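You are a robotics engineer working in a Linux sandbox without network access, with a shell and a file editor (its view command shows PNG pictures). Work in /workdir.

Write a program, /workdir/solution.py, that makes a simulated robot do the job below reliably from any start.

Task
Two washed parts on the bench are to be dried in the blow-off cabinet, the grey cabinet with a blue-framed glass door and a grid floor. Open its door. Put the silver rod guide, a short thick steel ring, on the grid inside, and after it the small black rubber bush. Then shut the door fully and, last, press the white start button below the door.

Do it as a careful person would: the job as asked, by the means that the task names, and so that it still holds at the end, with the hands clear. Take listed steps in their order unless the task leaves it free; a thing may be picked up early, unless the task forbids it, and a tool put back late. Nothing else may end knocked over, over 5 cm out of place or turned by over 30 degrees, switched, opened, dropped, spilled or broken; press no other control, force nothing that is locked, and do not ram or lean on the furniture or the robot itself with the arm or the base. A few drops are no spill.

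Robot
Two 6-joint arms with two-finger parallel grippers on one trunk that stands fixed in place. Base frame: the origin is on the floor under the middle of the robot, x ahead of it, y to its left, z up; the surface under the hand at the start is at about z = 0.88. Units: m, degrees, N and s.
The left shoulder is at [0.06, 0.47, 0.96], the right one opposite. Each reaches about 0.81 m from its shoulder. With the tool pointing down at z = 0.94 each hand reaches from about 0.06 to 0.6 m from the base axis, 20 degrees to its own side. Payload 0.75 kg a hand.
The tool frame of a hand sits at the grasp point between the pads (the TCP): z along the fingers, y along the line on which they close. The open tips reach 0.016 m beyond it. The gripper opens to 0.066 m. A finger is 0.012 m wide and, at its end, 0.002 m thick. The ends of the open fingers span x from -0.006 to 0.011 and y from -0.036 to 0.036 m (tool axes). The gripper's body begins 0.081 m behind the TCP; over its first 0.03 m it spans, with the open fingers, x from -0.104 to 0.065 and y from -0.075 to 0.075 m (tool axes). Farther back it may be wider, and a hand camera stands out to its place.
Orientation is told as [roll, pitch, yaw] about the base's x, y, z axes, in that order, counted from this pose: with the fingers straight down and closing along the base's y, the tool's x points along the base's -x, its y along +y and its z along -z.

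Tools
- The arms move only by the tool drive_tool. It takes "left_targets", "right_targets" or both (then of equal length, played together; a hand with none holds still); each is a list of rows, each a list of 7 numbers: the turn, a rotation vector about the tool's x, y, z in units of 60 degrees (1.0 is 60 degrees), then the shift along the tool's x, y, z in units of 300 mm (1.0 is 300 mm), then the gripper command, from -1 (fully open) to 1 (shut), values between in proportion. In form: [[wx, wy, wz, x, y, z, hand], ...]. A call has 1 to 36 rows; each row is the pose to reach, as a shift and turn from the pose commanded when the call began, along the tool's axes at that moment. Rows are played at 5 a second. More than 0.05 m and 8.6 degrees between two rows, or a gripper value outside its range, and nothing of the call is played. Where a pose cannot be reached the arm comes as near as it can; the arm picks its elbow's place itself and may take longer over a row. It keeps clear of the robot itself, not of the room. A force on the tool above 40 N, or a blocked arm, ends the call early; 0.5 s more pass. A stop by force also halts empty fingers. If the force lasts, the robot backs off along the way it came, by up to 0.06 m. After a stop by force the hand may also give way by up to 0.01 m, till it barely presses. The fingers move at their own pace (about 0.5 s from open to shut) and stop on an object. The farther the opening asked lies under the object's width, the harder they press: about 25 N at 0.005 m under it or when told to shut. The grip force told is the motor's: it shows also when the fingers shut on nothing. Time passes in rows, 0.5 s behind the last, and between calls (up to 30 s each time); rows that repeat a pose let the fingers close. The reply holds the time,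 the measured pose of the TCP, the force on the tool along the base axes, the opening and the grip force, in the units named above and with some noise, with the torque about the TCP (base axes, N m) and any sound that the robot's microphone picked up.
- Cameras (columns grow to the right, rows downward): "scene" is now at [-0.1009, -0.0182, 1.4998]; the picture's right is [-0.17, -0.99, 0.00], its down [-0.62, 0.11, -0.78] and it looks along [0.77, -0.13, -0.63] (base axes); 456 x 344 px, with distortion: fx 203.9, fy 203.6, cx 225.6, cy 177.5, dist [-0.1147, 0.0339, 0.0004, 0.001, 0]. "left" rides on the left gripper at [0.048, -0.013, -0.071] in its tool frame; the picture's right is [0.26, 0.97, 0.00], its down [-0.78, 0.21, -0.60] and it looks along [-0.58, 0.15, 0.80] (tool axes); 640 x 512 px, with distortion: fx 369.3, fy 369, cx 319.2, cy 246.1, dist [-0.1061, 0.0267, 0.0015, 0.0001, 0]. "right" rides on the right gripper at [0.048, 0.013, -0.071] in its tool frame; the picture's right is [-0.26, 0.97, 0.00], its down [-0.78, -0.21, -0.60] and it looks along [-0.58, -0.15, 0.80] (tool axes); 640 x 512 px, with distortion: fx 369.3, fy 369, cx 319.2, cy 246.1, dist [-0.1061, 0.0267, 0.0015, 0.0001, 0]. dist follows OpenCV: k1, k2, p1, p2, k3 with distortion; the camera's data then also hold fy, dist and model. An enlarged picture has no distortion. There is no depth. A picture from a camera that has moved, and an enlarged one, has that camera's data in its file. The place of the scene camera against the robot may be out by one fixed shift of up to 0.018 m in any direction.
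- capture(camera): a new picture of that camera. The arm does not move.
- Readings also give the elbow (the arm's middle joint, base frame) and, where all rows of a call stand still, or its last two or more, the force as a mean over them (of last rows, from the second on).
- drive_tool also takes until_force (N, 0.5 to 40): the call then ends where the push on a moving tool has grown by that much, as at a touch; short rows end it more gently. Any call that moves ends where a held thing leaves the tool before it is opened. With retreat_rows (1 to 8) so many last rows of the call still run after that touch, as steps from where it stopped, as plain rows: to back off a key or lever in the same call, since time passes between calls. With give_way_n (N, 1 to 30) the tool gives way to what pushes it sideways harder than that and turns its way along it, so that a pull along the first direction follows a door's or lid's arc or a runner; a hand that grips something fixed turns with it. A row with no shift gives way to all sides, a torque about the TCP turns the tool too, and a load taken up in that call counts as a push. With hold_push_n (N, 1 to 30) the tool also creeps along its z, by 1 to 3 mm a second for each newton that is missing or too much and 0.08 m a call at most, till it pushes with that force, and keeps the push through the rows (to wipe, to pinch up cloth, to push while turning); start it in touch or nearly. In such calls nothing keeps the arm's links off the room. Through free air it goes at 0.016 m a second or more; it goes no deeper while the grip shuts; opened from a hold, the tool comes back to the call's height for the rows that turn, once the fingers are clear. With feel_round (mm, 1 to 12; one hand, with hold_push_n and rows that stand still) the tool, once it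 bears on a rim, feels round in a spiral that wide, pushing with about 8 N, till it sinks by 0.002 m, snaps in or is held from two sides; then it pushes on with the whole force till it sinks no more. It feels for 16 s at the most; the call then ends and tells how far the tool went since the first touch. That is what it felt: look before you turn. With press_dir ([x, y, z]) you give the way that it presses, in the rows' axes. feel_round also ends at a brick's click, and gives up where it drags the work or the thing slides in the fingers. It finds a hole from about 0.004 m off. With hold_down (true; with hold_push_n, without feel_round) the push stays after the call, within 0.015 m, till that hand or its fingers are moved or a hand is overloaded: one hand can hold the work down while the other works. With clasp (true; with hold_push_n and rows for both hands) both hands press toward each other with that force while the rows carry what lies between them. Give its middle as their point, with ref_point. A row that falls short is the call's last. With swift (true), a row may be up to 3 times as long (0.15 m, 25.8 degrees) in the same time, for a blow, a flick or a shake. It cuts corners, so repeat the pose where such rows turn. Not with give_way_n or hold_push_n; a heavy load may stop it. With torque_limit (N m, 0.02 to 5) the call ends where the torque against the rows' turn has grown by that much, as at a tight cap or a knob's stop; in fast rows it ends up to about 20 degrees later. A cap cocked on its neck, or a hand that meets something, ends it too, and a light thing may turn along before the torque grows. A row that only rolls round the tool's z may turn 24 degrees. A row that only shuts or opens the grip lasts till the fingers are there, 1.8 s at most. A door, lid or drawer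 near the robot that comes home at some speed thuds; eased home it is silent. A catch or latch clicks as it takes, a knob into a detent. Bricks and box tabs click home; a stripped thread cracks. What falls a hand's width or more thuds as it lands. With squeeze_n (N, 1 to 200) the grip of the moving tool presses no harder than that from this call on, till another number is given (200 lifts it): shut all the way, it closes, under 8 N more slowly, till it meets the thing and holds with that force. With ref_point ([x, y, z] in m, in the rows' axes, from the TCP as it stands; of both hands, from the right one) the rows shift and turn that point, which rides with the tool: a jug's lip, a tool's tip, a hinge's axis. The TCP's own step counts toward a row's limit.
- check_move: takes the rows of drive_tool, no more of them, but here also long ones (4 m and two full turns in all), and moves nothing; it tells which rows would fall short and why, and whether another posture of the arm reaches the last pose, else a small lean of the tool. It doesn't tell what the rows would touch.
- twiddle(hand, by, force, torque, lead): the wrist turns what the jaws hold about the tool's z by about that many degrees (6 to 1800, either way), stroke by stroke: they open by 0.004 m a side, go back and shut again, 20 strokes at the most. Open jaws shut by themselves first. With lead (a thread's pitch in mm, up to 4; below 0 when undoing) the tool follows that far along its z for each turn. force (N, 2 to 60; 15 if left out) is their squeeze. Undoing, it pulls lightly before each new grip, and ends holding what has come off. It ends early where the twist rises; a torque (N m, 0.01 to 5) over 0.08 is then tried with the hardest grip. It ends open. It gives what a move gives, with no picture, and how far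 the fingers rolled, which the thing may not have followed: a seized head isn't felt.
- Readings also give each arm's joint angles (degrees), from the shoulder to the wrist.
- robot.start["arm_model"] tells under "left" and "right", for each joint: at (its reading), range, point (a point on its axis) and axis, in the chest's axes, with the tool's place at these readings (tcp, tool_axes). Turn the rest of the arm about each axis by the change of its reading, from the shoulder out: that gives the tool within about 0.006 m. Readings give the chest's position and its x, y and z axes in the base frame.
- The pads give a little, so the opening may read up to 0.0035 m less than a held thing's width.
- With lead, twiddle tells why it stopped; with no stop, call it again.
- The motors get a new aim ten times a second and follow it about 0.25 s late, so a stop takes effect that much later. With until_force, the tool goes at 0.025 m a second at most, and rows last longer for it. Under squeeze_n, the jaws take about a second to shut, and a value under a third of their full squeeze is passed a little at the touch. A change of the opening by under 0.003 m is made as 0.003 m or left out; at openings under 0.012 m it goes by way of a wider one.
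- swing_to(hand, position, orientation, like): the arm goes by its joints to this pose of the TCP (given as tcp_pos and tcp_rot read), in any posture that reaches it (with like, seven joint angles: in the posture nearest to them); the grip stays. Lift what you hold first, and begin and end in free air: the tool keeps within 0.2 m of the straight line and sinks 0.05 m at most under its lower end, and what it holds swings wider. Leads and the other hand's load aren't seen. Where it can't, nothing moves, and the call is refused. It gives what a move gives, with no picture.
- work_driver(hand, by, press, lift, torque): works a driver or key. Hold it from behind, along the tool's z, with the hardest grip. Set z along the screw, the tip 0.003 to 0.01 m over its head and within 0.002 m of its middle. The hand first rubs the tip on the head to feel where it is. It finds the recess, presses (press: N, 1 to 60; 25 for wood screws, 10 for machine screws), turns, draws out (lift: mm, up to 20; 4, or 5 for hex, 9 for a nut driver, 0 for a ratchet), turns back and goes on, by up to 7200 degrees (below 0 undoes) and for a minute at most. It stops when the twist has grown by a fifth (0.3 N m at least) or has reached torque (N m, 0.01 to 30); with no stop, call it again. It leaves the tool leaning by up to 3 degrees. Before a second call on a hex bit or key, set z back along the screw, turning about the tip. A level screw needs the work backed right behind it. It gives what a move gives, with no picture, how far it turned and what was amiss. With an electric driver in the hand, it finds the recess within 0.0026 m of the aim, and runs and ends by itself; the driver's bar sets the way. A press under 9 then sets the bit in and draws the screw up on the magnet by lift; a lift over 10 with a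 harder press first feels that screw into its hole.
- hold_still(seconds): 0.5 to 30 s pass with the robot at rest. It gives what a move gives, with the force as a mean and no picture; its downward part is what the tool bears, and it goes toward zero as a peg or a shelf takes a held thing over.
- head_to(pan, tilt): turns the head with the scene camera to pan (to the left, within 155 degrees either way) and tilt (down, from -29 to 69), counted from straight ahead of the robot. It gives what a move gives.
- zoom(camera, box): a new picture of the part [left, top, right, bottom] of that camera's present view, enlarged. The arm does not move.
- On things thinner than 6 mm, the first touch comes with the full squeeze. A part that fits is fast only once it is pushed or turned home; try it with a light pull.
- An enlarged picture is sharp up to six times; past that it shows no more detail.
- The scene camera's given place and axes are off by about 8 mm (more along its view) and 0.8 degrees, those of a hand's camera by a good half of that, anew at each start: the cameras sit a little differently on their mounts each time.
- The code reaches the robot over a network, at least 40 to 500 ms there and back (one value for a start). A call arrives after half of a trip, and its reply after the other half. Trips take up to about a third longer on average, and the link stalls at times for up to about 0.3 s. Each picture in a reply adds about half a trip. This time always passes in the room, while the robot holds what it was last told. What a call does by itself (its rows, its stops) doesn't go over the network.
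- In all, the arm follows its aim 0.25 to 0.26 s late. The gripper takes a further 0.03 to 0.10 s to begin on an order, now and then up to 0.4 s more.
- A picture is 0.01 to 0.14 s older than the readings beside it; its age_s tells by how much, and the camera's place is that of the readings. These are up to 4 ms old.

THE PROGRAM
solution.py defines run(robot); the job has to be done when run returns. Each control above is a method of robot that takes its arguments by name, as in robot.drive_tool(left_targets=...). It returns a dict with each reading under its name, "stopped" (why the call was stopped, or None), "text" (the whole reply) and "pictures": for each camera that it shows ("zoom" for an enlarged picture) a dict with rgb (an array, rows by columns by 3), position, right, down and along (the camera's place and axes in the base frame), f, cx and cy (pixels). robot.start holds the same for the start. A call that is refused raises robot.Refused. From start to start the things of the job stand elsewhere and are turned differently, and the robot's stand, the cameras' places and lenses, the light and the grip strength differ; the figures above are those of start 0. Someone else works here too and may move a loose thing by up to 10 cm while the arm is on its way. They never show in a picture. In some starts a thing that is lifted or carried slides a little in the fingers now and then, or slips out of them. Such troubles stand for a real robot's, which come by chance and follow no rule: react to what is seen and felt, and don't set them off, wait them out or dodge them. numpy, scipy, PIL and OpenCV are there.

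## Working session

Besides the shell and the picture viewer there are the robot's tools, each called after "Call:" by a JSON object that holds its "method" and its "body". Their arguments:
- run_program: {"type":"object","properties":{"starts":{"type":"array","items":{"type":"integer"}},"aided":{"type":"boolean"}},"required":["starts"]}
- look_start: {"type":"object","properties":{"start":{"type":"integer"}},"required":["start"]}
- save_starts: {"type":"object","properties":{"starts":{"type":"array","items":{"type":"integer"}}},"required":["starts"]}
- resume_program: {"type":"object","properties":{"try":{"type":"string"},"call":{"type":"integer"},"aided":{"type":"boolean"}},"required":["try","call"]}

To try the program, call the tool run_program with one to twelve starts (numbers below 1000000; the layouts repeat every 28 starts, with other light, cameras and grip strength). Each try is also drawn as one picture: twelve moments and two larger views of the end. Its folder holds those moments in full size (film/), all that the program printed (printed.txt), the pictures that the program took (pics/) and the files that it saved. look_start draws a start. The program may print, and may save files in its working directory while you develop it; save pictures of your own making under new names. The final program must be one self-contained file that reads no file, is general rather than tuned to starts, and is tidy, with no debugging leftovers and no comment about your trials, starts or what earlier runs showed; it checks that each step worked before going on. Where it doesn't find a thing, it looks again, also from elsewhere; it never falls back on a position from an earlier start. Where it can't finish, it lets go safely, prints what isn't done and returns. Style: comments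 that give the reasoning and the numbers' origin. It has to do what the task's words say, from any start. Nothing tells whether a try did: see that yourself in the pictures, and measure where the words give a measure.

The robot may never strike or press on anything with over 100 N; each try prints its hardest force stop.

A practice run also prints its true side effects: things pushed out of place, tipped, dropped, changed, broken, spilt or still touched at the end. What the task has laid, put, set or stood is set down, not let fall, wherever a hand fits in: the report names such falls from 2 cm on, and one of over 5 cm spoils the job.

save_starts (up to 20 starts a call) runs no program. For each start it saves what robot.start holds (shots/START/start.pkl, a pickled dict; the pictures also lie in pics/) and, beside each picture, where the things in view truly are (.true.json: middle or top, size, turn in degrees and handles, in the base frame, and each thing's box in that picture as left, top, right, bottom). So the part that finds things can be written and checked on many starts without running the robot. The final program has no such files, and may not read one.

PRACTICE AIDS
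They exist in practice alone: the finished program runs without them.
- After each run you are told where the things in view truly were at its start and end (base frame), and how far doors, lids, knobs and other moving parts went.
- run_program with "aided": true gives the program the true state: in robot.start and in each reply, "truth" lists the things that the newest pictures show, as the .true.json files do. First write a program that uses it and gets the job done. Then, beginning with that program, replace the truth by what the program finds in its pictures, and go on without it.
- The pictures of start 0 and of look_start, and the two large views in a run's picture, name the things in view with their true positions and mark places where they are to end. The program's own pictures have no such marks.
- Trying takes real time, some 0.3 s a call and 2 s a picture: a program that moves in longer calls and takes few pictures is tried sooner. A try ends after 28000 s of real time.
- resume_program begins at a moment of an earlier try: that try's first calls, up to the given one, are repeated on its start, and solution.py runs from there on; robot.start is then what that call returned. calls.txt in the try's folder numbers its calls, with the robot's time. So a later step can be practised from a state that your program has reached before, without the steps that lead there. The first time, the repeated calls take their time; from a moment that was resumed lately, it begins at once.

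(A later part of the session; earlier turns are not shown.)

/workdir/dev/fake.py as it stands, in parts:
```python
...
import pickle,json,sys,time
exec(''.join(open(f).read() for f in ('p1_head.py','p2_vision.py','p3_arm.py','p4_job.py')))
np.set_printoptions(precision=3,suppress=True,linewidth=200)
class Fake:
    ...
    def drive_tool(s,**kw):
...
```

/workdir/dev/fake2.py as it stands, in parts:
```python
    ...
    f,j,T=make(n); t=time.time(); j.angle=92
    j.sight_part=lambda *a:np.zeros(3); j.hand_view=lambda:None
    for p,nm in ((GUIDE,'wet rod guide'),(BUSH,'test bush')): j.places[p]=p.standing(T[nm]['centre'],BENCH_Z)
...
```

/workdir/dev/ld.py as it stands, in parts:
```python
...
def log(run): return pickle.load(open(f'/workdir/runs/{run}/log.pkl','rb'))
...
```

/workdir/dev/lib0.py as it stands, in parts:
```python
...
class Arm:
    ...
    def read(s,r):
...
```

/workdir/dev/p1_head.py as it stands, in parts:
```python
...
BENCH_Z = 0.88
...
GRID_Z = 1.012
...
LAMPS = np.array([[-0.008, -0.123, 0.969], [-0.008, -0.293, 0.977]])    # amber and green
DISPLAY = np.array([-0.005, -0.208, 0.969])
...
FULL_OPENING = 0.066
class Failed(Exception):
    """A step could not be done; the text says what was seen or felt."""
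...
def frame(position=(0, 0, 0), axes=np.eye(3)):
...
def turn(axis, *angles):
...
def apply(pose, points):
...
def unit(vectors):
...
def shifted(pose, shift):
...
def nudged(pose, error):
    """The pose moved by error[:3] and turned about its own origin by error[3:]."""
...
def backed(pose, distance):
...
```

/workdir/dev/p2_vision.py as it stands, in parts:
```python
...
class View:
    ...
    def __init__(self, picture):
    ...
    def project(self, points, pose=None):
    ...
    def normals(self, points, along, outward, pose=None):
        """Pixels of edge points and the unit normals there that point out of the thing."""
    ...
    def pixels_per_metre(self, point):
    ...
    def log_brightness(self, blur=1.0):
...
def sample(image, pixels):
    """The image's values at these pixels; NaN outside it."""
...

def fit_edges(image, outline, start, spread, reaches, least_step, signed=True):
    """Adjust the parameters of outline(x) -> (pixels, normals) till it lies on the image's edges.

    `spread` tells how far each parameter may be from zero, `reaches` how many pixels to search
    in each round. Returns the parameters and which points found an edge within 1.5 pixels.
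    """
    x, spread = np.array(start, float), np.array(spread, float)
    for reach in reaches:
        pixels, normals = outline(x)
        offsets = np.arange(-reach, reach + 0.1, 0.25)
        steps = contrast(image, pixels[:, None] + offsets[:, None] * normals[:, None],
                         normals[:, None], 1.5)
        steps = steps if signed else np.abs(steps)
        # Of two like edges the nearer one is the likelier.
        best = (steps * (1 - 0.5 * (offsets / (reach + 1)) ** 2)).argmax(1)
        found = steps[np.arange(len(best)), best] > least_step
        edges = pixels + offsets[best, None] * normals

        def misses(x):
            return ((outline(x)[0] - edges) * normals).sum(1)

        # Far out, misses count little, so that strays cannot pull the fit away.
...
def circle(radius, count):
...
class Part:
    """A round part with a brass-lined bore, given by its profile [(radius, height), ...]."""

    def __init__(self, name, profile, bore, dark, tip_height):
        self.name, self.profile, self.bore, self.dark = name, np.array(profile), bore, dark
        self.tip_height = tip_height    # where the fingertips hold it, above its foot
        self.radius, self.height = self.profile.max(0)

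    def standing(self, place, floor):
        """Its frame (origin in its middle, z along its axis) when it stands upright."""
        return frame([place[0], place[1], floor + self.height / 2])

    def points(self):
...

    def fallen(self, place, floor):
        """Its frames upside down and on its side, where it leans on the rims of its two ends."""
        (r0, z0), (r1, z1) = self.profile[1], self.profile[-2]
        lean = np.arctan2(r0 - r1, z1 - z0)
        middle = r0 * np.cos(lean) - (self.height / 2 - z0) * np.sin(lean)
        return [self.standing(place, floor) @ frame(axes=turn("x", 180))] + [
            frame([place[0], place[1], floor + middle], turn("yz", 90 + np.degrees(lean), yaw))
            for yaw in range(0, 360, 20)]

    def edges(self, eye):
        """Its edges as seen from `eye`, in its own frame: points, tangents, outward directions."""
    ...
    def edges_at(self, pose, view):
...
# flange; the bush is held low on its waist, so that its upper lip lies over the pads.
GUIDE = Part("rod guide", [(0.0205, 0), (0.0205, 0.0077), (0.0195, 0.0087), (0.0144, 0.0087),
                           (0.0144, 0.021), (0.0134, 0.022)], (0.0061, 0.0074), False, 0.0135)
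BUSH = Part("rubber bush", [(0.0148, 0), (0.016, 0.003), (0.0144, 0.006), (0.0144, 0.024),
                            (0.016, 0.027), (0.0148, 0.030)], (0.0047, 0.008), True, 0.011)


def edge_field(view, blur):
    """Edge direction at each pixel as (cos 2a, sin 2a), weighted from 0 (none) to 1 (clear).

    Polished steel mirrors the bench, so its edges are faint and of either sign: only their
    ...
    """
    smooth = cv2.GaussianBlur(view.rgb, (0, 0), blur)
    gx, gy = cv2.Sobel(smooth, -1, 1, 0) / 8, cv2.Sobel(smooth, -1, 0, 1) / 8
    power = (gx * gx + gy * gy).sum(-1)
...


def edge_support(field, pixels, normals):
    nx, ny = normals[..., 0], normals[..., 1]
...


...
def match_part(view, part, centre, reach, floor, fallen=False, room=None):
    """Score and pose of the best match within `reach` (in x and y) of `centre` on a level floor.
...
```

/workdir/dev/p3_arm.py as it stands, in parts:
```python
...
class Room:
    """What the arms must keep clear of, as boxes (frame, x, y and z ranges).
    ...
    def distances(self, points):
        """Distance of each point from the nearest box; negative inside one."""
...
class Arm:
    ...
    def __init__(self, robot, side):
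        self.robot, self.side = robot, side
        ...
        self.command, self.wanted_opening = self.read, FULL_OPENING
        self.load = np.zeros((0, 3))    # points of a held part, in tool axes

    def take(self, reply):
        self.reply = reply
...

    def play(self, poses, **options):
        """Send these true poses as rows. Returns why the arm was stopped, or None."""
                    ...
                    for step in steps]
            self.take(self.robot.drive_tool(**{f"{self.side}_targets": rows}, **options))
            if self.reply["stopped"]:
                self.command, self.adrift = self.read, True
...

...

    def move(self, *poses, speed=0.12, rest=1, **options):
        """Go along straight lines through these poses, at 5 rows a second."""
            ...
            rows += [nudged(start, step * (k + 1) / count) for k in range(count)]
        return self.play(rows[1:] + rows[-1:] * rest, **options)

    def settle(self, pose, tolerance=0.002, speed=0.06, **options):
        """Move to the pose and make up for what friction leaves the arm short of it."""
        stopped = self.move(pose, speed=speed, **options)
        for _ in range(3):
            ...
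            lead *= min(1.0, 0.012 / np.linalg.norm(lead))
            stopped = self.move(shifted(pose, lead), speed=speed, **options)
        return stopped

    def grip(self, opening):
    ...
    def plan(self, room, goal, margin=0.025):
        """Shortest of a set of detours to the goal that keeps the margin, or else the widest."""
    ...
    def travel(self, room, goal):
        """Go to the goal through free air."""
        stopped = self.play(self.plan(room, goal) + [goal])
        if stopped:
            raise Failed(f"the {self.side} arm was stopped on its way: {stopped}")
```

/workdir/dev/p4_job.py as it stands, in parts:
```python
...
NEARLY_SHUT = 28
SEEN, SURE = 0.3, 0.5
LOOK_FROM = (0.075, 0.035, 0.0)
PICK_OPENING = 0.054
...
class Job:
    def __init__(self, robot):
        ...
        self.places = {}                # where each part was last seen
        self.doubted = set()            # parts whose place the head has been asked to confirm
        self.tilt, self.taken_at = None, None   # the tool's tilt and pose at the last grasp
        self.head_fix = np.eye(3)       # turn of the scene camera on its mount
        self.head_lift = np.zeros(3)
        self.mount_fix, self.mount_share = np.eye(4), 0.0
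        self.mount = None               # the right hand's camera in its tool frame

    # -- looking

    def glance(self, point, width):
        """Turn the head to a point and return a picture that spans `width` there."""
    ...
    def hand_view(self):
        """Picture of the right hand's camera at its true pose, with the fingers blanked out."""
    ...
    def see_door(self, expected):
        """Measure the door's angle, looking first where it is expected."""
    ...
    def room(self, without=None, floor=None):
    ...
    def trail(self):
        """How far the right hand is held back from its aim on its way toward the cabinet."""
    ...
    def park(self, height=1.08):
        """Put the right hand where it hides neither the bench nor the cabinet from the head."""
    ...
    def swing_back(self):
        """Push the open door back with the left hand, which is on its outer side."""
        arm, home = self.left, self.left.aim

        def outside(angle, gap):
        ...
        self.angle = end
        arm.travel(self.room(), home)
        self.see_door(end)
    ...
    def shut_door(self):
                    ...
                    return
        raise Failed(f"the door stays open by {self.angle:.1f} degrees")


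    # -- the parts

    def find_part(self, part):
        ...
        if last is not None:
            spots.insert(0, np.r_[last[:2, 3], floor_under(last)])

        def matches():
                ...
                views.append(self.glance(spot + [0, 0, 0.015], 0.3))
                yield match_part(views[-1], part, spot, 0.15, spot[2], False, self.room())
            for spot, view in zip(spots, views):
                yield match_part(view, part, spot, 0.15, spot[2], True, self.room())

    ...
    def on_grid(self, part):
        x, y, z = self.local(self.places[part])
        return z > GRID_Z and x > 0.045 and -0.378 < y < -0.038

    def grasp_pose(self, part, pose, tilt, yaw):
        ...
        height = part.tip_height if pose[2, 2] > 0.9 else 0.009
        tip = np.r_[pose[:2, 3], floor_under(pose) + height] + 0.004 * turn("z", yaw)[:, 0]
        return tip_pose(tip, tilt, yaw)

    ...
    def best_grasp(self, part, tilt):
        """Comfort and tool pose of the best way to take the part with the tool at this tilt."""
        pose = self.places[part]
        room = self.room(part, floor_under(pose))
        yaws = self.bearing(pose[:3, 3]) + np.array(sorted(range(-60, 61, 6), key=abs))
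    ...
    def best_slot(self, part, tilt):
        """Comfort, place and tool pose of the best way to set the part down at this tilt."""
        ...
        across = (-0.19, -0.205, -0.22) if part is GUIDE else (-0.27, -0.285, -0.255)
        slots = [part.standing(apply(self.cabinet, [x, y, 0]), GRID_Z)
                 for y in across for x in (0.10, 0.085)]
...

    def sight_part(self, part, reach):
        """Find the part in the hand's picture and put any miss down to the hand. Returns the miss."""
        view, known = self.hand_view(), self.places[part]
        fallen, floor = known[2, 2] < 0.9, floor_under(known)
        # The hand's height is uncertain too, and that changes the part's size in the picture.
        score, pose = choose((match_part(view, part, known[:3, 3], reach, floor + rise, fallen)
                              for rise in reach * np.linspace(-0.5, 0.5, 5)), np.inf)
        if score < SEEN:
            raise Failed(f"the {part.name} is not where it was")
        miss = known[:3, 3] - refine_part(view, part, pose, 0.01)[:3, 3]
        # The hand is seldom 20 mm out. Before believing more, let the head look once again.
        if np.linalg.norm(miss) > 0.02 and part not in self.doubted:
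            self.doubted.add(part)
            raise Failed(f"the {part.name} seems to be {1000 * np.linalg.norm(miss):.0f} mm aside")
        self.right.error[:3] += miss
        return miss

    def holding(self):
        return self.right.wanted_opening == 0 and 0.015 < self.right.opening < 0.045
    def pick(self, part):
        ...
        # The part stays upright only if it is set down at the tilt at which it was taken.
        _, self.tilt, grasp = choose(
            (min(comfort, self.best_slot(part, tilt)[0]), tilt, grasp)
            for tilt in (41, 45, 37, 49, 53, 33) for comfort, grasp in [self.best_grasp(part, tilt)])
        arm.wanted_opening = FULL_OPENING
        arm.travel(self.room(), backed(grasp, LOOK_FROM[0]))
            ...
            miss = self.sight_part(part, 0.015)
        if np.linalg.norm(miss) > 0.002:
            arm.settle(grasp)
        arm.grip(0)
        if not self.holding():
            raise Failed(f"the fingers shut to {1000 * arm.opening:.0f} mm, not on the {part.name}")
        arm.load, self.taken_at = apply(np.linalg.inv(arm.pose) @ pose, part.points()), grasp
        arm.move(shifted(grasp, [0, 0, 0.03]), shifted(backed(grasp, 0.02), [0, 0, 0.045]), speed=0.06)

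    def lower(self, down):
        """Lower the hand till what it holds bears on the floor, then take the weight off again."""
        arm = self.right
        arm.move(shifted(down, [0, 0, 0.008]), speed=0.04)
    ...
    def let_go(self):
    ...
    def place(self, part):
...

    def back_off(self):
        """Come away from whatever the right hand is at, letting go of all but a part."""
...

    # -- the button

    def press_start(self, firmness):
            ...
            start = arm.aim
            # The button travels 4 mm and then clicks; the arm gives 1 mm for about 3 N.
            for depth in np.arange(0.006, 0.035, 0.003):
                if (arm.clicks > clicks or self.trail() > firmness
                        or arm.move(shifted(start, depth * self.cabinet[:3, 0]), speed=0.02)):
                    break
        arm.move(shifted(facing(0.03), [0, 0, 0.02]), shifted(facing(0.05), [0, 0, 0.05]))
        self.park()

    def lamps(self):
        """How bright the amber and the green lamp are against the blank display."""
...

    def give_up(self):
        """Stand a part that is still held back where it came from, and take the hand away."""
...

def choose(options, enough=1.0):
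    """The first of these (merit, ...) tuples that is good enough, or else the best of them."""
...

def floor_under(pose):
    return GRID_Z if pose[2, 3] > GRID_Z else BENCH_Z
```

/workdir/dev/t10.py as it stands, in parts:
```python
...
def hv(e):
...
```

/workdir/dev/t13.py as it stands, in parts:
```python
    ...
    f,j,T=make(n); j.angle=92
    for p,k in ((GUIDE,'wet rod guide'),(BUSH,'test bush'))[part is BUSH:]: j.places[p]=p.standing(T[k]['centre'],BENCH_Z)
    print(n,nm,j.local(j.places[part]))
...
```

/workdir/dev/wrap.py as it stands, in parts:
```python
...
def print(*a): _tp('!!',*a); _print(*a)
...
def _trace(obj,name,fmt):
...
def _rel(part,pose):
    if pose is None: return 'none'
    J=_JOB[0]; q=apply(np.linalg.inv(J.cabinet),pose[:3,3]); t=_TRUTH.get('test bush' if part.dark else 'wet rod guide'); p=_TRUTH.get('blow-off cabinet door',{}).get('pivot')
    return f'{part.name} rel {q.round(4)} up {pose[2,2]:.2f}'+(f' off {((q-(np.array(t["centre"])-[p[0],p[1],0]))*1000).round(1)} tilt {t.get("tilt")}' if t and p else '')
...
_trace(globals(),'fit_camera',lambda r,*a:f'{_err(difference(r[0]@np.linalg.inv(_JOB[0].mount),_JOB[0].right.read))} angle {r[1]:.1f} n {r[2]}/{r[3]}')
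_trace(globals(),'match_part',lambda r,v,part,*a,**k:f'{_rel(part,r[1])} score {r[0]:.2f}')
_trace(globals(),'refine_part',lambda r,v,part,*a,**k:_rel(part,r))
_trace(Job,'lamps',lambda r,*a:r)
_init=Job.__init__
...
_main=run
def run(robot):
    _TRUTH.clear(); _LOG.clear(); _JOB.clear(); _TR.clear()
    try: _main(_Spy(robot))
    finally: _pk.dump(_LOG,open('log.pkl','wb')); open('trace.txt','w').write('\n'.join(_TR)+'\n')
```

```bash
cd /workdir/dev && python - <<'EOF'
s=open('p2_vision.py').read()
a=s.index('def edge_support(')
new='''def edge_support(field, view, edges, slides):
    """How well the field follows these edges (1 at best), for each of these shifts of them."""
    nx, ny = view.normals(*edges)[1].T
    wanted = np.column_stack([nx * nx - ny * ny, 2 * nx * ny])
    # With the outline's prevailing direction taken out, plain stripes like the grid's score low.
    bias = wanted.mean(0)
    weights = (wanted - bias) / (1 - bias @ bias) / len(wanted)
    scores = []
    for batch in np.array_split(slides, len(slides) // 2000 + 1):
        pixels = view.project(edges[0] + batch[:, None])
        scores.append(sum(np.nan_to_num(sample(field[k], pixels)) @ weights[:, k] for k in (0, 1)))
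    return np.concatenate(scores)


def shade(view, brightness, middles):
    """Brightness of a part's body over that of its surroundings, for each of these places."""
    ring = circle(1, 12) @ view.pose[:3, :2].T
    inner, outer = (np.median(np.nan_to_num(
        sample(brightness, view.project(middles[:, None] + radius * ring)), nan=4.5), 1)
        for radius in (0.011, 0.028))
    return np.exp(inner - outer)


def search_part(view, part, spot, room, fallen):
    """Score and pose of the best match within 0.15 m of `spot` on the level floor there."""
    field, brightness = edge_field(view, spot), view.log_brightness()
    margin = 0.04 * view.pixels_per_metre(spot)
    # The part looks alike within a 60 mm tile, so one outline is slid over each tile.
    slides = np.mgrid[-0.03:0.03:0.0015, -0.03:0.03:0.0015, 0:1].reshape(3, -1).T
    best = (0.0, None)
    for tile in spot + np.mgrid[-0.12:0.13:0.06, -0.12:0.13:0.06, 0:1].reshape(3, -1).T:
        pixel = view.project(tile)
        if np.any(pixel < -margin) or np.any(pixel > view.size + margin):
            continue
        # Only places count that have the part's shade, a floor under them and nothing in the way.
        middles = tile + slides + [0, 0, part.height / 2]
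        shades = shade(view, brightness, middles)
        likely = slides[(part.shades[0] < shades) & (shades < part.shades[1])
                        & (np.abs(room.distances(middles) - 0.014) < 0.006)]
        if not len(likely):
            continue
        for pose in part.fallen(tile) if fallen else [part.standing(tile)]:
            scores = edge_support(field, view, part.edges_at(pose, view), likely)
            if scores.max() > best[0]:
                best = (scores.max(), shifted(pose, likely[scores.argmax()]))
    return best[0] - fallen * part.handicap, best[1]


def track_part(view, part, pose, reach):
    """Score and pose of the best match within `reach` of `pose` in any direction.

    Along the sight line only the part's size tells where it is, so the steps are longer there.
    """
    field = edge_field(view, pose[:3, 3])
    along = unit(pose[:3, 3] - view.pose[:3, 3])
    right = unit(np.cross(view.pose[:3, 1], along))
    axes = np.array([right, np.cross(along, right), 2.5 * along])
    for radius, step in ((reach, 0.0015), (0.005, 0.0005)):
        count = int(radius / step)
        slides = step * (np.indices([2 * count + 1] * 3).reshape(3, -1).T - count) @ axes
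        slides = slides[np.linalg.norm(slides, axis=1) <= radius]
        scores = edge_support(field, view, part.edges_at(pose, view), slides)
        pose = shifted(pose, slides[scores.argmax()])
    return scores.max(), pose


'''
s=s[:a]+new
s=s.replace('''def edge_field(view, blur):''','''def edge_field(view, point):''')
s=s.replace('''    smooth = cv2.GaussianBlur(view.rgb, (0, 0), blur)
    gx, gy''','''    blur = max(0.8, 0.0005 * view.pixels_per_metre(point))     # half a millimetre at the point
    smooth = cv2.GaussianBlur(view.rgb, (0, 0), blur)
    gx, gy''')
s=s.replace('''    def __init__(self, name, profile, bore, dark, tip_height):
        self.name, self.profile, self.bore, self.dark = name, np.array(profile), bore, dark
        self.tip_height = tip_height    # where the fingertips hold it, above its foot
''','''    def __init__(self, name, profile, bore, tip_height, shades, handicap):
        self.name, self.profile, self.bore = name, np.array(profile), bore
        self.tip_height = tip_height    # where the fingertips hold it, above its foot
        self.shades = shades            # least and most of its brightness over its floor's
        self.handicap = handicap        # taken off its score when it is matched as fallen
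''')
s=s.replace('''    def standing(self, place, floor):
        """Its frame (origin in its middle, z along its axis) when it stands upright."""
        return frame([place[0], place[1], floor + self.height / 2])
''','''    def standing(self, spot):
        """Its frame (origin in its middle, z along its axis) when it stands upright on a spot."""
        return frame(spot + [0, 0, self.height / 2])
''')
s=s.replace('''    def fallen(self, place, floor):''','''    def fallen(self, spot):''')
s=s.replace('''        return [self.standing(place, floor) @ frame(axes=turn("x", 180))] + [
            frame([place[0], place[1], floor + middle], turn("yz", 90 + np.degrees(lean), yaw))
            for yaw in range(0, 360, 20)]''','''        return [self.standing(spot) @ frame(axes=turn("x", 180))] + [
            frame(spot + [0, 0, middle], turn("yz", 90 + np.degrees(lean), yaw))
            for yaw in range(0, 360, 15)]''')
s=s.replace('''GUIDE = Part("rod guide", [(0.0205, 0), (0.0205, 0.0077), (0.0195, 0.0087), (0.0144, 0.0087),
                           (0.0144, 0.021), (0.0134, 0.022)], (0.0061, 0.0074), False, 0.0135)
BUSH = Part("rubber bush", [(0.0148, 0), (0.016, 0.003), (0.0144, 0.006), (0.0144, 0.024),
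                            (0.016, 0.027), (0.0148, 0.030)], (0.0047, 0.008), True, 0.011)
''','''# Black rubber has about a third of its floor's brightness, steel more than half. So any outline
# on a black patch tells much, while among the many outlines of a fallen guide one fits by chance.
GUIDE = Part("rod guide", [(0.0205, 0), (0.0205, 0.0077), (0.0195, 0.0087), (0.0144, 0.0087),
                           (0.0144, 0.021), (0.0134, 0.022)], bore=(0.0061, 0.0074),
             tip_height=0.0135, shades=(0.46, np.inf), handicap=0.15)
BUSH = Part("rubber bush", [(0.0148, 0), (0.016, 0.003), (0.0144, 0.006), (0.0144, 0.024),
                            (0.016, 0.027), (0.0148, 0.030)], bore=(0.0047, 0.008),
            tip_height=0.011, shades=(0, 0.52), handicap=0.0)
''')
s=s.replace('''def fit_edges(image, outline, start, spread, reaches, least_step, signed=True):''','''def fit_edges(image, outline, start, spread, reaches, least_step):''')
s=s.replace('''        steps = steps if signed else np.abs(steps)
''','')
open('p2_vision.py','w').write(s)
EOF
cat > t20.py <<'EOF'
exec(open('t10.py').read().split("if __name__")[0])
import re
for run in sys.argv[1:]:
    tr=open(f'/workdir/runs/{run}/trace.txt').read()
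    ref=re.findall(r'refine_part (rod guide|rubber bush) rel \[([^\]]*)\]',tr)
    E=[e for e in log(run) if 'sight_part' in e['who']]; k=0; row=[]
    for e in E:
        v=hv(e); s=e['state']; P=s['places']
        nm=min(P,key=lambda n:np.linalg.norm(P[n][:3,3]-nudged(s['read'],s['error'])[:3,3])); part=GUIDE if nm=='rod guide' else BUSH
        t=time.time(); sc,p=track_part(v,part,P[nm],0.04 if s['opening']>.06 else .015); t=time.time()-t
        rel=apply(np.linalg.inv(s['cabinet']),p[:3,3]); r=np.array(ref[k][1].split(),float) if k<len(ref) else rel*np.nan
        if sc>.3 or np.linalg.norm(rel-r)<.02: k+=1
        row.append(f"{nm[-5]}{sc:.2f} m{((p[:3,3]-P[nm][:3,3])*1000).round().astype(int)} d{np.linalg.norm(rel-r)*1000:.0f}")
    print(run,' | '.join(row))
EOF
time python t20.py 008_start51 008_start41 008_start38 007_start1 007_start3 008_start32 008_start33 008_start44 007_start6 007_start7 009_start28 009_start30 009_start34
```

```text
008_start51 g0.72 m[-19   1  -9] d1 | g0.72 m[-20  -1  -9] d1 | g0.67 m[0 1 0] d0 | g0.51 m[ 0  1 -1] d16 | g0.72 m[11  1 -3] d2 | g0.67 m[ 0  2 -1] d1 | g0.57 m[-1  1  0] d1 | g0.24 m[-34  -3   9] d111
008_start41 g0.61 m[-2  1  0] d1 | g0.59 m[ 0  1 -1] d0 | g0.48 m[ 0  0 -1] d1 |  0.64 m[3 4 5] d0 |  0.60 m[ 0 -1 -1] d2 |  0.66 m[ 1  0 -1] d1
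008_start38 g0.66 m[-5 -6  0] d4 | g0.66 m[ 2 -1 -1] d1 | g0.60 m[0 1 0] d1 |  0.60 m[  2 -10  -5] d4 |  0.59 m[1 1 1] d1 |  0.59 m[0 0 1] d1
007_start1 g0.71 m[-3  3 -2] d3 | g0.11 m[  7 -10  -3] d111 | g0.74 m[-5  3  0] d4 | g0.66 m[0 0 0] d1 | g0.57 m[0 0 0] d2 |  0.65 m[-8 -5 10] d1 |  0.63 m[0 1 1] d0 |  0.56 m[0 2 1] d0
007_start3 g0.68 m[10 -1 -8] d0 | g0.65 m[ 0  1 -1] d0 | g0.63 m[ 1 -1 -1] d1 |  0.63 m[-10   3  -3] d1 |  0.57 m[0 0 0] d1 |  0.68 m[0 0 1] d0
008_start32 g0.69 m[-7 -3 -1] d0 | g0.67 m[0 0 0] d0 | g0.61 m[0 0 0] d1 |  0.58 m[-3 -1  0] d1 |  0.55 m[0 0 0] d0 |  0.58 m[0 0 0] d0
008_start33 g0.70 m[-3  3  8] d2 | g0.71 m[ 0  0 -1] d0 | g0.63 m[ 1  0 -1] d1 |  0.69 m[ 9 -4  3] d0 |  0.67 m[-1  0  0] d2 |  0.61 m[ 1  1 -1] d9
008_start44 g0.68 m[-2  6 -7] d2 | g0.63 m[-2  3 -2] d2 | g0.52 m[ 0  0 -1] d2 | g0.66 m[-7  6  3] d2 | g0.58 m[ 0 -1  0] d2 | g0.56 m[-3 -1  1] d2 |  0.67 m[-3  6 -7] d1 |  0.61 m[ 0 -1 -1] d0 |  0.77 m[ 0 -1  0] d1
007_start6  0.70 m[  0   3 -10] d54 | g0.48 m[-18 -17 -20] d2 | g0.07 m[-10   7  -7] d118 | g0.64 m[15 14 13] d5 | g0.68 m[-1 -6 -1] d0 | g0.58 m[-3 -3  0] d1 |  0.72 m[-2  1  6] d1 |  0.72 m[-2  0  1] d2 |  0.65 m[-1  1  0] d1
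007_start7  0.11 m[ 12 -34 -20] d107 | g0.70 m[-1 -3 -2] d10 | g0.64 m[-1 -2 -1] d2 |  0.72 m[ 5 -3  4] d107 |  0.73 m[-2  0  1] d12 |  0.68 m[-1  0  0] d1
009_start28  0.72 m[  2 -10   0] d0 |  0.70 m[0 1 2] d3 |  0.61 m[0 1 1] d0 | g0.74 m[-10   4  -1] d1 | g0.69 m[ 2 -1  1] d1 | g0.65 m[1 1 1] d0
009_start30  0.71 m[-5  2 -8] d1 |  0.67 m[-1  0 -1] d1 |  0.58 m[0 0 0] d1 | g0.71 m[13 -5  3] d0 | g0.70 m[-1  1 -2] d1 | g0.70 m[-1  1 -2] d0
009_start34  0.60 m[-4  9  0] d6 |  0.55 m[-1 -1  0] d0 |  0.72 m[ 0 -1  0] d0 | g0.71 m[ 2 -1  1] d1 | g0.67 m[ 0 -1 -1] d1 | g0.62 m[0 0 0] d1
real	0m24.475s
user	0m26.647s
sys	0m1.276s
```

```bash
cd /workdir/runs && grep -h "> lamps" */trace.txt | tr '\n' ' '; echo; for r in 008_start32 008_start38; do sed -n '/travel<press_home/,$p' $r/trace.txt | cut -c1-190; done
```

```text
   > lamps [0.3996 0.3276]    > lamps [0.4029 0.3395]    > lamps [0.4408 1.8194]    > lamps [0.384  0.2954]    > lamps [0.4367 2.0705]    > lamps [0.3708 0.302 ]    > lamps [2.8367 0.4854]    > lamps [0.3692 0.3397]    > lamps [3.0785 0.5985]    > lamps [0.3625 0.3087]    > lamps [2.5501 0.4926]    > lamps [0.3912 0.3248]    > lamps [2.2056 0.4603]    > lamps [0.3844 0.3178]    > lamps [2.2798 0.4734]    > lamps [0.3755 0.3155]    > lamps [2.3084 0.4398]    > lamps [0.3549 0.2826]    > lamps [0.3635 1.6942] 
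#96 182.5 travel<press_home r31 p[ 0.23  -0.248  1.289] lag [-5  4 -1] 1.2 F[-4  8  7] o0.0 g19 J[ 97 -27 104 -82  95  76]  
#97 188.5 move<press_home r27 p[ 0.417 -0.319  1.289] lag [-4  1 -2] 0.2 F[-8 -4 -8] o0.0 g19 J[ 40 -27 103 -59  43  57]  
#98 190.1 move<press_home r5 p[ 0.437 -0.321  1.29 ] lag [-3  0 -1] 0.2 F[-9 -4 -8] o0.0 g20 J[ 37 -24 101 -56  39  55]  {'heard': 'click'}
#99 191.2 move<press_home r3 p[ 0.444 -0.321  1.289] lag [-3  0 -2] 0.2 F[-9 -3 -7] o0.0 g19 J[ 36 -23 100 -56  38  54]  
#100 192.4 move<press_home r3 p[ 0.449 -0.321  1.288] lag [-3  1 -2] 0.2 F[-8 -3 -8] o0.0 g18 J[ 35 -22 100 -55  38  54]  
#101 193.6 move<press_home r3 p[ 0.452 -0.322  1.289] lag [-3  0 -2] 0.2 F[-9 -3 -7] o0.0 g18 J[ 34 -22 100 -55  37  54]  
#102 194.8 move<press_home r3 p[ 0.457 -0.322  1.289] lag [-2 -1 -2] 0.2 F[-10  -3  -8] o0.0 g19 J[ 34 -21  99 -54  37  53]  
#103 196.0 move<press_home r3 p[ 0.46  -0.322  1.289] lag [-4 -1 -2] 0.4 F[-20  -6 -12] o0.0 g19 J[ 33 -21  99 -54  36  52]  
#104 197.2 move<press_home r3 p[ 0.46  -0.322  1.289] lag [-7 -1 -2] 0.9 F[-30  -9 -17] o0.0 g18 J[ 33 -20  98 -53  36  52]  
#105 198.8 move<press_home r5 p[ 0.381 -0.317  1.287] lag [ 1  5 -3] 0.6 F[9 6 7] o0.0 g19 J[ 48 -31 107 -63  50  60]  
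#106 202.3 travel<park<press_home r14 p[ 0.315 -0.457  1.096] lag [2 2 0] 0.4 F[9 3 5] o0.0 g19 J[  5 -32 115  -3  78   6]  
   > fit_door 0.14 share 0.92 true -0.0
   > lamps [0.3625 0.3087]
#111 211.6 travel<press_start r25 p[ 0.372 -0.109  0.96 ] lag [-1 -4 -3] 1.1 F[ -5 -11   1] o65.9 g0 J[ 67  13 111 -72  50 106]  
   > fit_camera [-10.1  -6.9  -1.5] [ 0.1 -0.1 -0.4] angle 0.1 n 111/142
#113 213.9 move<settle<press_start r6 p[ 0.409 -0.112  0.927] lag [-2 -3 -2] 0.8 F[-6 -8  4] o65.9 g0 J[ 61  18 111 -79  43 112]  
#114 214.9 move<settle<press_start r2 p[ 0.411 -0.108  0.93 ] lag [-2 -2 -2] 0.7 F[ -6 -10   2] o65.9 g0 J[ 61  18 110 -79  43 111]  
   > fit_camera [-8.9 -8.9 -1.6] [ 0.3 -0.1  0.8] angle 0.1 n 57/100
#116 217.1 grip<press_start r3 p[ 0.411 -0.108  0.929] lag [-2 -2 -3] 0.9 F[-4 -5  3] o0.0 g19 J[ 61  18 110 -78  42 110]  
#117 218.5 move<settle<press_start r4 p[ 0.439 -0.111  0.922] lag [-1 -4 -2] 0.6 F[-8 -9  1] o0.0 g19 J[ 58  21 106 -78  41 109]  
#118 219.5 move<settle<press_start r2 p[ 0.441 -0.106  0.924] lag [ 0 -3 -2] 0.5 F[ -6 -12   1] o0.0 g19 J[ 58  22 105 -78  41 108]  
#119 220.7 move<press_start r3 p[ 0.446 -0.106  0.926] lag [-1 -3 -1] 0.7 F[ -9 -10   3] o0.0 g19 J[ 57  22 104 -77  41 107]  
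#120 221.6 move<press_start r2 p[ 0.448 -0.106  0.925] lag [-2 -3 -2] 0.7 F[ -9 -11   2] o0.0 g19 J[ 57  22 104 -77  41 106]  
#121 222.6 move<press_start r2 p[ 0.451 -0.106  0.926] lag [-2 -3 -1] 0.7 F[-12 -12   3] o0.0 g18 J[ 57  23 103 -77  41 106]  {'heard': 'click'}
#122 224.2 move<press_start r5 p[ 0.4   -0.107  0.96 ] lag [  0   0 -15] 1.9 F[ 7  9 -6] o0.0 g19 J[ 63  15 107 -70  47 101]  
#123 230.0 travel<park<press_start r25 p[ 0.317 -0.46   1.096] lag [ 2  1 -2] 0.5 F[8 2 4] o0.0 g19 J[  4 -32 115  -2  78   4]  
   > lamps [2.5501 0.4926]
!! Done: both parts are on the grid, the door is shut and the cabinet is running.
#120 274.5 travel<press_home r26 p[ 0.307 -0.196  1.292] lag [-1  1  0] 0.9 F[ -4 -11 -11] o0.0 g21 J[ 79 -15  92 -75  80  76]  
#121 278.7 move<press_home r17 p[ 0.413 -0.221  1.289] lag [-4  3 -3] 0.6 F[ -8  -8 -10] o0.0 g20 J[ 57 -12  89 -68  60  70]  
#122 280.5 move<press_home r5 p[ 0.433 -0.225  1.289] lag [-4  1 -2] 0.6 F[-10  -9 -10] o0.0 g22 J[ 53 -10  88 -66  57  68]  
#123 281.9 move<press_home r3 p[ 0.442 -0.225  1.289] lag [-3  2 -2] 0.7 F[-10 -10 -10] o0.0 g21 J[ 52  -9  86 -65  56  67]  {'heard': 'click'}
#124 283.0 move<press_home r2 p[ 0.446 -0.225  1.289] lag [-3  1 -2] 0.7 F[-11  -9 -10] o0.0 g20 J[ 51  -9  86 -65  55  67]  
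#125 284.2 move<press_home r2 p[ 0.45  -0.226  1.29 ] lag [-3  1 -2] 0.6 F[-12 -10 -11] o0.0 g21 J[ 51  -8  86 -64  54  66]  
#126 285.4 move<press_home r2 p[ 0.454 -0.226  1.288] lag [-3  1 -4] 0.6 F[-11  -8 -11] o0.0 g20 J[ 50  -8  85 -64  54  66]  
#127 286.6 move<press_home r2 p[ 0.457 -0.225  1.288] lag [-3  1 -3] 0.6 F[-11  -9 -11] o0.0 g21 J[ 50  -7  85 -64  54  66]  
#128 287.8 move<press_home r2 p[ 0.46  -0.225  1.289] lag [-4  2 -3] 0.6 F[-13  -9 -12] o0.0 g21 J[ 49  -7  84 -63  53  66]  
#129 288.9 move<press_home r2 p[ 0.461 -0.224  1.29 ] lag [-8  3 -2] 0.6 F[-25 -13 -14] o0.0 g21 J[ 49  -7  84 -63  53  65]  
#130 290.7 move<press_home r5 p[ 0.379 -0.216  1.284] lag [ 2 10 -7] 1.4 F[ 8 12  9] o0.0 g21 J[ 63 -14  92 -70  66  72]  
#131 295.6 travel<park<press_home r20 p[ 0.312 -0.462  1.097] lag [-3  0  0] 0.3 F[-7  2 -5] o0.0 g21 J[  1 -31 114   1  80   4]  
   > fit_door 0.12 share 0.94 true -0.0
   > lamps [0.3844 0.3178]
#136 305.4 travel<press_start r24 p[ 0.376 -0.011  0.959] lag [ 2 -3 -5] 1.3 F[ -5 -18   1] o65.9 g0 J[ 71  28  85 -60  57  98]  
   > fit_camera [-9.5 -2.3  2.6] [-2.9 -2.4  1. ] angle 0.1 n 111/145
#138 308.2 move<settle<press_start r6 p[ 0.412 -0.014  0.928] lag [1 1 3] 0.4 F[0 4 7] o65.9 g0 J[ 66  32  86 -65  49 102]  
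#139 309.4 move<settle<press_start r2 p[ 0.412 -0.015  0.925] lag [2 1 2] 0.4 F[1 5 5] o65.9 g0 J[ 66  32  86 -66  49 102]  
   > fit_camera [-10.   -3.    0.8] [-3.  -2.7  1.2] angle 0.1 n 76/121
#141 312.1 grip<press_start r3 p[ 0.412 -0.016  0.924] lag [2 0 1] 0.5 F[2 5 4] o0.0 g24 J[ 66  32  87 -66  49 102]  
#142 313.7 move<settle<press_start r4 p[ 0.44  -0.019  0.919] lag [-1 -4 -3] 1.0 F[-10 -16   1] o0.0 g24 J[ 63  34  83 -64  47  98]  
#143 314.8 move<settle<press_start r2 p[ 0.442 -0.014  0.922] lag [ 0 -3 -4] 0.7 F[ -8 -18   1] o0.0 g23 J[ 63  35  81 -63  48  97]  
#144 316.2 move<press_start r3 p[ 0.448 -0.012  0.922] lag [-1 -1 -4] 0.8 F[-10 -17   0] o0.0 g23 J[ 62  36  80 -63  48  96]  
#145 317.4 move<press_start r2 p[ 0.448 -0.012  0.922] lag [-3 -1 -4] 0.9 F[-12 -17   2] o0.0 g23 J[ 62  36  80 -63  48  96]  
#146 318.6 move<press_start r2 p[ 0.451 -0.012  0.922] lag [-3  0 -4] 0.9 F[-14 -18   3] o0.0 g23 J[ 62  36  79 -62  48  95]  {'heard': 'click'}
#147 320.4 move<press_start r5 p[ 0.403 -0.014  0.951] lag [  2   1 -22] 2.0 F[ 8 17 -5] o0.0 g24 J[ 67  30  84 -60  53  95]  
#148 326.3 travel<park<press_start r25 p[ 0.316 -0.466  1.094] lag [-3  1 -2] 0.4 F[ -8   1 -11] o0.0 g24 J[ -1 -31 114   3  79   0]  
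   > lamps [2.2798 0.4734]
!! Done: both parts are on the grid, the door is shut and the cabinet is running.
```

```bash
cd /workdir/dev && cp p4_job.py p4_job.bak && cp p3_arm.py p3_arm.bak && python - <<'EOF'
s=open('p3_arm.py').read()
s=s.replace('''        self.load = np.zeros((0, 3))    # points of a held part, in tool axes
''','''        self.load = np.zeros((0, 3))    # points of a held part, in tool axes
        self.way = [self.command]       # the motors' aims since the hand last set out
''')
s=s.replace('''            self.take(self.robot.drive_tool(**{f"{self.side}_targets": rows}, **options))
''','''            self.take(self.robot.drive_tool(**{f"{self.side}_targets": rows}))
            self.way += batch
''')
s=s.replace('def play(self, poses, **options):','def play(self, poses):')
s=s.replace('def move(self, *poses, speed=0.12, rest=1, **options):','def move(self, *poses, speed=0.12, rest=1):')
s=s.replace('return self.play(rows[1:] + rows[-1:] * rest, **options)','return self.play(rows[1:] + rows[-1:] * rest)')
s=s.replace('def settle(self, pose, tolerance=0.002, speed=0.06, **options):','def settle(self, pose, tolerance=0.002):')
s=s.replace('stopped = self.move(pose, speed=speed, **options)','stopped = self.move(pose, speed=0.06)')
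s=s.replace('stopped = self.move(shifted(pose, lead), speed=speed, **options)','stopped = self.move(shifted(pose, lead), speed=0.06)')
s=s.replace('''        stopped = self.play(self.plan(room, goal) + [goal])
        if stopped:
            raise Failed(f"the {self.side} arm was stopped on its way: {stopped}")
''','''        path, self.way = self.plan(room, goal), [self.command]
        stopped = self.play(path + [goal])
        if stopped:
            raise Failed(f"the {self.side} arm was {stopped.split(';')[0]}")

    def retrace(self, room):
        """Go back the way the hand came, by 40 mm at least and until it is clear of the room."""
        way = [nudged(aim, self.error) for aim in self.way]
        apart = np.array([np.linalg.norm(pose[:3, 3] - self.pose[:3, 3]) for pose in way])
        here = np.flatnonzero(apart < apart.min() + 0.005)[0]
        clear = next((k for k in range(here, 0, -1) if apart[k] > 0.04
                      and self.comfort(room, [way[k]], self.opening) > 0.8), 0)
        self.move(*way[clear:here + 1][::-1], speed=0.06)
        self.way = self.way[:clear + 1]
''')
open('p3_arm.py','w').write(s)

s=open('p4_job.py').read()
s=s.replace('''SEEN, SURE = 0.3, 0.5
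''','''SEEN, SURE = 0.3, 0.45
''')
s=s.replace('''        self.doubted = set()            # parts whose place the head has been asked to confirm
''','''        self.doubted = np.zeros(3)      # the last place that the head was asked to confirm
''')
s=s.replace('''        self.mount_fix, self.mount_share = np.eye(4), 0.0
        self.mount = None               # the right hand's camera in its tool frame
''','''        self.mount = None               # the right hand's camera in its tool frame
        self.mount_share = 0.0
        self.left_home = self.left.aim
''')
s=s.replace('''        arm, home = self.left, self.left.aim
''','''        arm = self.left
''')
s=s.replace('arm.travel(self.room(), home)','arm.travel(self.room(), self.left_home)')
s=s.replace('''            spots.insert(0, np.r_[last[:2, 3], floor_under(last)])
''','''            spots.insert(0, spot_under(last))
''')
s=s.replace('yield match_part(views[-1], part, spot, 0.15, spot[2], False, self.room())','yield search_part(views[-1], part, spot, self.room(), fallen=False)')
s=s.replace('yield match_part(view, part, spot, 0.15, spot[2], True, self.room())','yield search_part(view, part, spot, self.room(), fallen=True)')
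s=s.replace('x > 0.045 and','x > 0.055 and')
s=s.replace('''        tip = np.r_[pose[:2, 3], floor_under(pose) + height] + 0.004 * turn("z", yaw)[:, 0]
''','''        tip = spot_under(pose) + [0, 0, height] + 0.004 * turn("z", yaw)[:, 0]
''')
s=s.replace('room = self.room(part, floor_under(pose))','room = self.room(part, spot_under(pose)[2])')
s=s.replace('slots = [part.standing(apply(self.cabinet, [x, y, 0]), GRID_Z)','slots = [part.standing(apply(self.cabinet, [x, y, GRID_Z]))')
a=s.index('    def sight_part('); b=s.index('    def holding(')
s=s[:a]+'''    def sight_part(self, part, reach):
        """Find the part in the hand's picture and put the miss down to the hand. Returns it."""
        known = self.places[part]
        score, pose = track_part(self.hand_view(), part, known, reach)
        if score < SEEN:
            raise Failed(f"the {part.name} is not where it was")
        miss = known[:3, 3] - pose[:3, 3]
        # The hand is seldom 20 mm out. Before believing more, let the head look once again.
        if np.linalg.norm(miss) > 0.02 and np.linalg.norm(known[:3, 3] - self.doubted) > 0.01:
            self.doubted = known[:3, 3]
            raise Failed(f"the {part.name} seems to be {1000 * np.linalg.norm(miss):.0f} mm aside")
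        self.right.error[:3] += miss
        return np.linalg.norm(miss)

'''+s[b:]
s=s.replace('''        _, self.tilt, grasp = choose(
            (min(comfort, self.best_slot(part, tilt)[0]), tilt, grasp)
            for tilt in (41, 45, 37, 49, 53, 33) for comfort, grasp in [self.best_grasp(part, tilt)])
''','''        comfort, self.tilt, grasp = choose(
            (min(comfort, self.best_slot(part, tilt)[0]), tilt, grasp)
            for tilt in (41, 45, 37, 49, 53, 33)
            for comfort, grasp in [self.best_grasp(part, tilt)])
        if comfort <= 0:
            raise Failed(f"the hand cannot get at the {part.name}")
''')
s=s.replace('''        if np.linalg.norm(miss) > 0.002:
            arm.settle(grasp)''','''        if miss > 0.002:
            arm.settle(grasp)''')
s=s.replace('''        arm.move(shifted(grasp, [0, 0, 0.03]), shifted(backed(grasp, 0.02), [0, 0, 0.045]), speed=0.06)
''','''        lifted = shifted(backed(grasp, 0.02), [0, 0, 0.045])
        # Should the part slip out and stop the arm, the hand still comes clear of it.
        if arm.move(shifted(grasp, [0, 0, 0.03]), lifted, speed=0.06):
            arm.move(lifted)
''')
s=s.replace('''                if not self.holding():
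                    self.pick(part)
                self.place(part)
            except Failed as trouble:
                print(f"Trying again: {trouble}")
                self.back_off()
''','''                if not self.holding():
                    self.pick(part)
                if self.holding():
                    self.place(part)
            except Failed as trouble:
                print(f"Trying again: {trouble}.")
                self.back_off(self.right)
''')
a=s.index('    def back_off('); b=s.index('    # -- the button')
s=s[:a]+'''    def back_off(self, arm):
        """Come away from whatever the hand is at, letting go of all but a part."""
        if arm.wanted_opening == 0 and arm.opening > 0.003 and not self.holding():
            arm.grip(min(arm.opening + 0.018, FULL_OPENING))
        arm.retrace(self.room())

'''+s[b:]
s=s.replace('''            for depth in np.arange(0.006, 0.035, 0.003):
                if (arm.clicks > clicks or self.trail() > firmness
                        or arm.move(shifted(start, depth * self.cabinet[:3, 0]), speed=0.02)):
                    break
''','''            for depth in np.arange(0.006, 0.035, 0.003):
                clicked = arm.clicks > clicks
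                stopped = arm.move(shifted(start, depth * self.cabinet[:3, 0]), speed=0.02)
                if stopped or clicked or self.trail() > firmness:
                    break
''')
s=s.replace("# The button travels 4 mm and then clicks; the arm gives 1 mm for about 3 N.","# The button clicks after 3 of its 4 mm, so one more step takes it home.")
a=s.index('    def lamps('); b=s.index('    def give_up(')
s=s[:a]+'''    def started(self):
        """Whether the amber (blowing) or the green (dry) lamp is lit."""
        view = self.glance(apply(self.cabinet, [0, -0.208, 0.95]), 0.3)
        brightness = view.rgb.mean(-1)
        patch = np.mgrid[0:1, -0.005:0.0051:0.001, -0.005:0.0051:0.001].reshape(3, -1).T
        *lamps, display = (np.nanpercentile(
            sample(brightness, view.project(apply(self.cabinet, spot + patch))), 70)
            for spot in (*LAMPS, DISPLAY))
        # A dark lamp has 0.4 of the display's brightness, a lit one about twice as much as it.
        return max(lamps) > 0.9 * display

    def start_cycle(self):
        for firmness in (0.006, 0.008, 0.012):
            self.press_start(firmness)
            if self.started():
                return
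        raise Failed("no lamp lights up after pressing START")

    def recover(self):
        """After a step has failed, bring both hands into the open and look at the door anew."""
        if self.cabinet is None:
            return
        if not np.allclose(self.left.aim, self.left_home, atol=0.001):
            self.back_off(self.left)
            self.left.travel(self.room(), self.left_home)
        self.back_off(self.right)
        if self.holding():
            # A part that is still held is stood back where it came from.
            self.right.travel(Room(self.cabinet, self.angle), shifted(self.taken_at, [0, 0, 0.04]))
            self.lower(self.taken_at)
            self.let_go()
        self.see_door(self.angle)
        self.park()


'''+s[s.index('def choose('):]
s=s.replace('''def floor_under(pose):
    return GRID_Z if pose[2, 3] > GRID_Z else BENCH_Z
''','''def spot_under(pose):
    """The point of the bench or the grid that lies under a part."""
    return np.r_[pose[:2, 3], GRID_Z if pose[2, 3] > GRID_Z else BENCH_Z]
''')
s=s.replace('''        raise Failed(f"the door stays open by {self.angle:.1f} degrees")


    # -- the parts''','''        raise Failed(f"the door stays open by {self.angle:.1f} degrees")

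    # -- the parts''')
open('p4_job.py','w').write(s)

open('p5_run.py','w').write('''def run(robot):
    job = Job(robot)
    steps = [("find the cabinet", job.find_cabinet), ("open the door", job.open_door),
             ("put the guide and the bush on the grid", job.load_cabinet),
             ("shut the door", job.shut_door), ("press START", job.start_cycle)]
    # Each step goes by what it sees, so one that fails can be begun again.
    setbacks = 0
    while steps and setbacks < 3:
        name, step = steps[0]
        try:
            step()
            steps.pop(0)
        except (Failed, robot.Refused) as trouble:
            print(f"Could not {name}: {trouble}.")
            setbacks += 1
            try:
                job.recover()
            except (Failed, robot.Refused) as trouble:
                print(f"Could not get clear: {trouble}.")
    if steps:
        print(f"Not done: {'; '.join(name for name, _ in steps)}.")
    else:
        print("Done: both parts are on the grid, the door is shut and the cabinet has started.")
''')
s=open('wrap.py').read()
s=s.replace("part.dark","part is BUSH")
s=s.replace("_trace(globals(),'match_part'","_trace(globals(),'search_part'")
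s=s.replace("""_trace(globals(),'refine_part',lambda r,v,part,*a,**k:_rel(part,r))""","""_trace(globals(),'track_part',lambda r,v,part,*a,**k:f'{_rel(part,r[1])} score {r[0]:.2f}')""")
s=s.replace("_trace(Job,'lamps'","_trace(Job,'started'")
open('wrap.py','w').write(s)
EOF
grep -n "floor_under\|match_part\|refine_part\|back_off" p*.py; sed -i 's/p.standing(T\[nm\]\[.centre.\],BENCH_Z)/p.standing(np.r_[T[nm]["centre"][:2],BENCH_Z])/; s/j.sight_part=lambda \*a:np.zeros(3)/j.sight_part=lambda *a:0/' fake2.py; python fake2.py 1 3 16
```

```text
p4_job.py:423:                self.back_off(self.right)
p4_job.py:432:    def back_off(self, arm):
p4_job.py:490:            self.back_off(self.left)
p4_job.py:492:        self.back_off(self.right)
start 1 [0.475 0.158] | [-0.038 -0.573] t45 g0.55 y-34 s1.11 [ 0.085 -0.22 ] y39 mindx -0.075 | [ 0.009 -0.463] t41 g0.45 y21 s0.65 [ 0.085 -0.285] y14 mindx -0.075 1.9
start 3 [0.425 0.208] | [-0.063 -0.607] t45 g0.95 y-29 s1.16 [ 0.085 -0.22 ] y46 mindx -0.075 | [-0.107 -0.471] t53 g1.00 y-3 s0.66 [ 0.085 -0.285] y11 mindx -0.114 1.6
   move<place:710 ease 21 clear 0.0 rows 60 [46. 50.  4.  0. 49. -0.]
start 16 [0.425 0.208] | [-0.027 -0.628] t45 g0.11 y20 s1.16 [ 0.085 -0.22 ] y46 mindx -0.075 | [-0.064 -0.406] t53 g1.02 y18 s0.66 [ 0.085 -0.285] y11 mindx -0.075 1.8
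   move<place:710 ease 21 clear 0.0 rows 60 [46. 50.  4. -0. 49.  0.]
```

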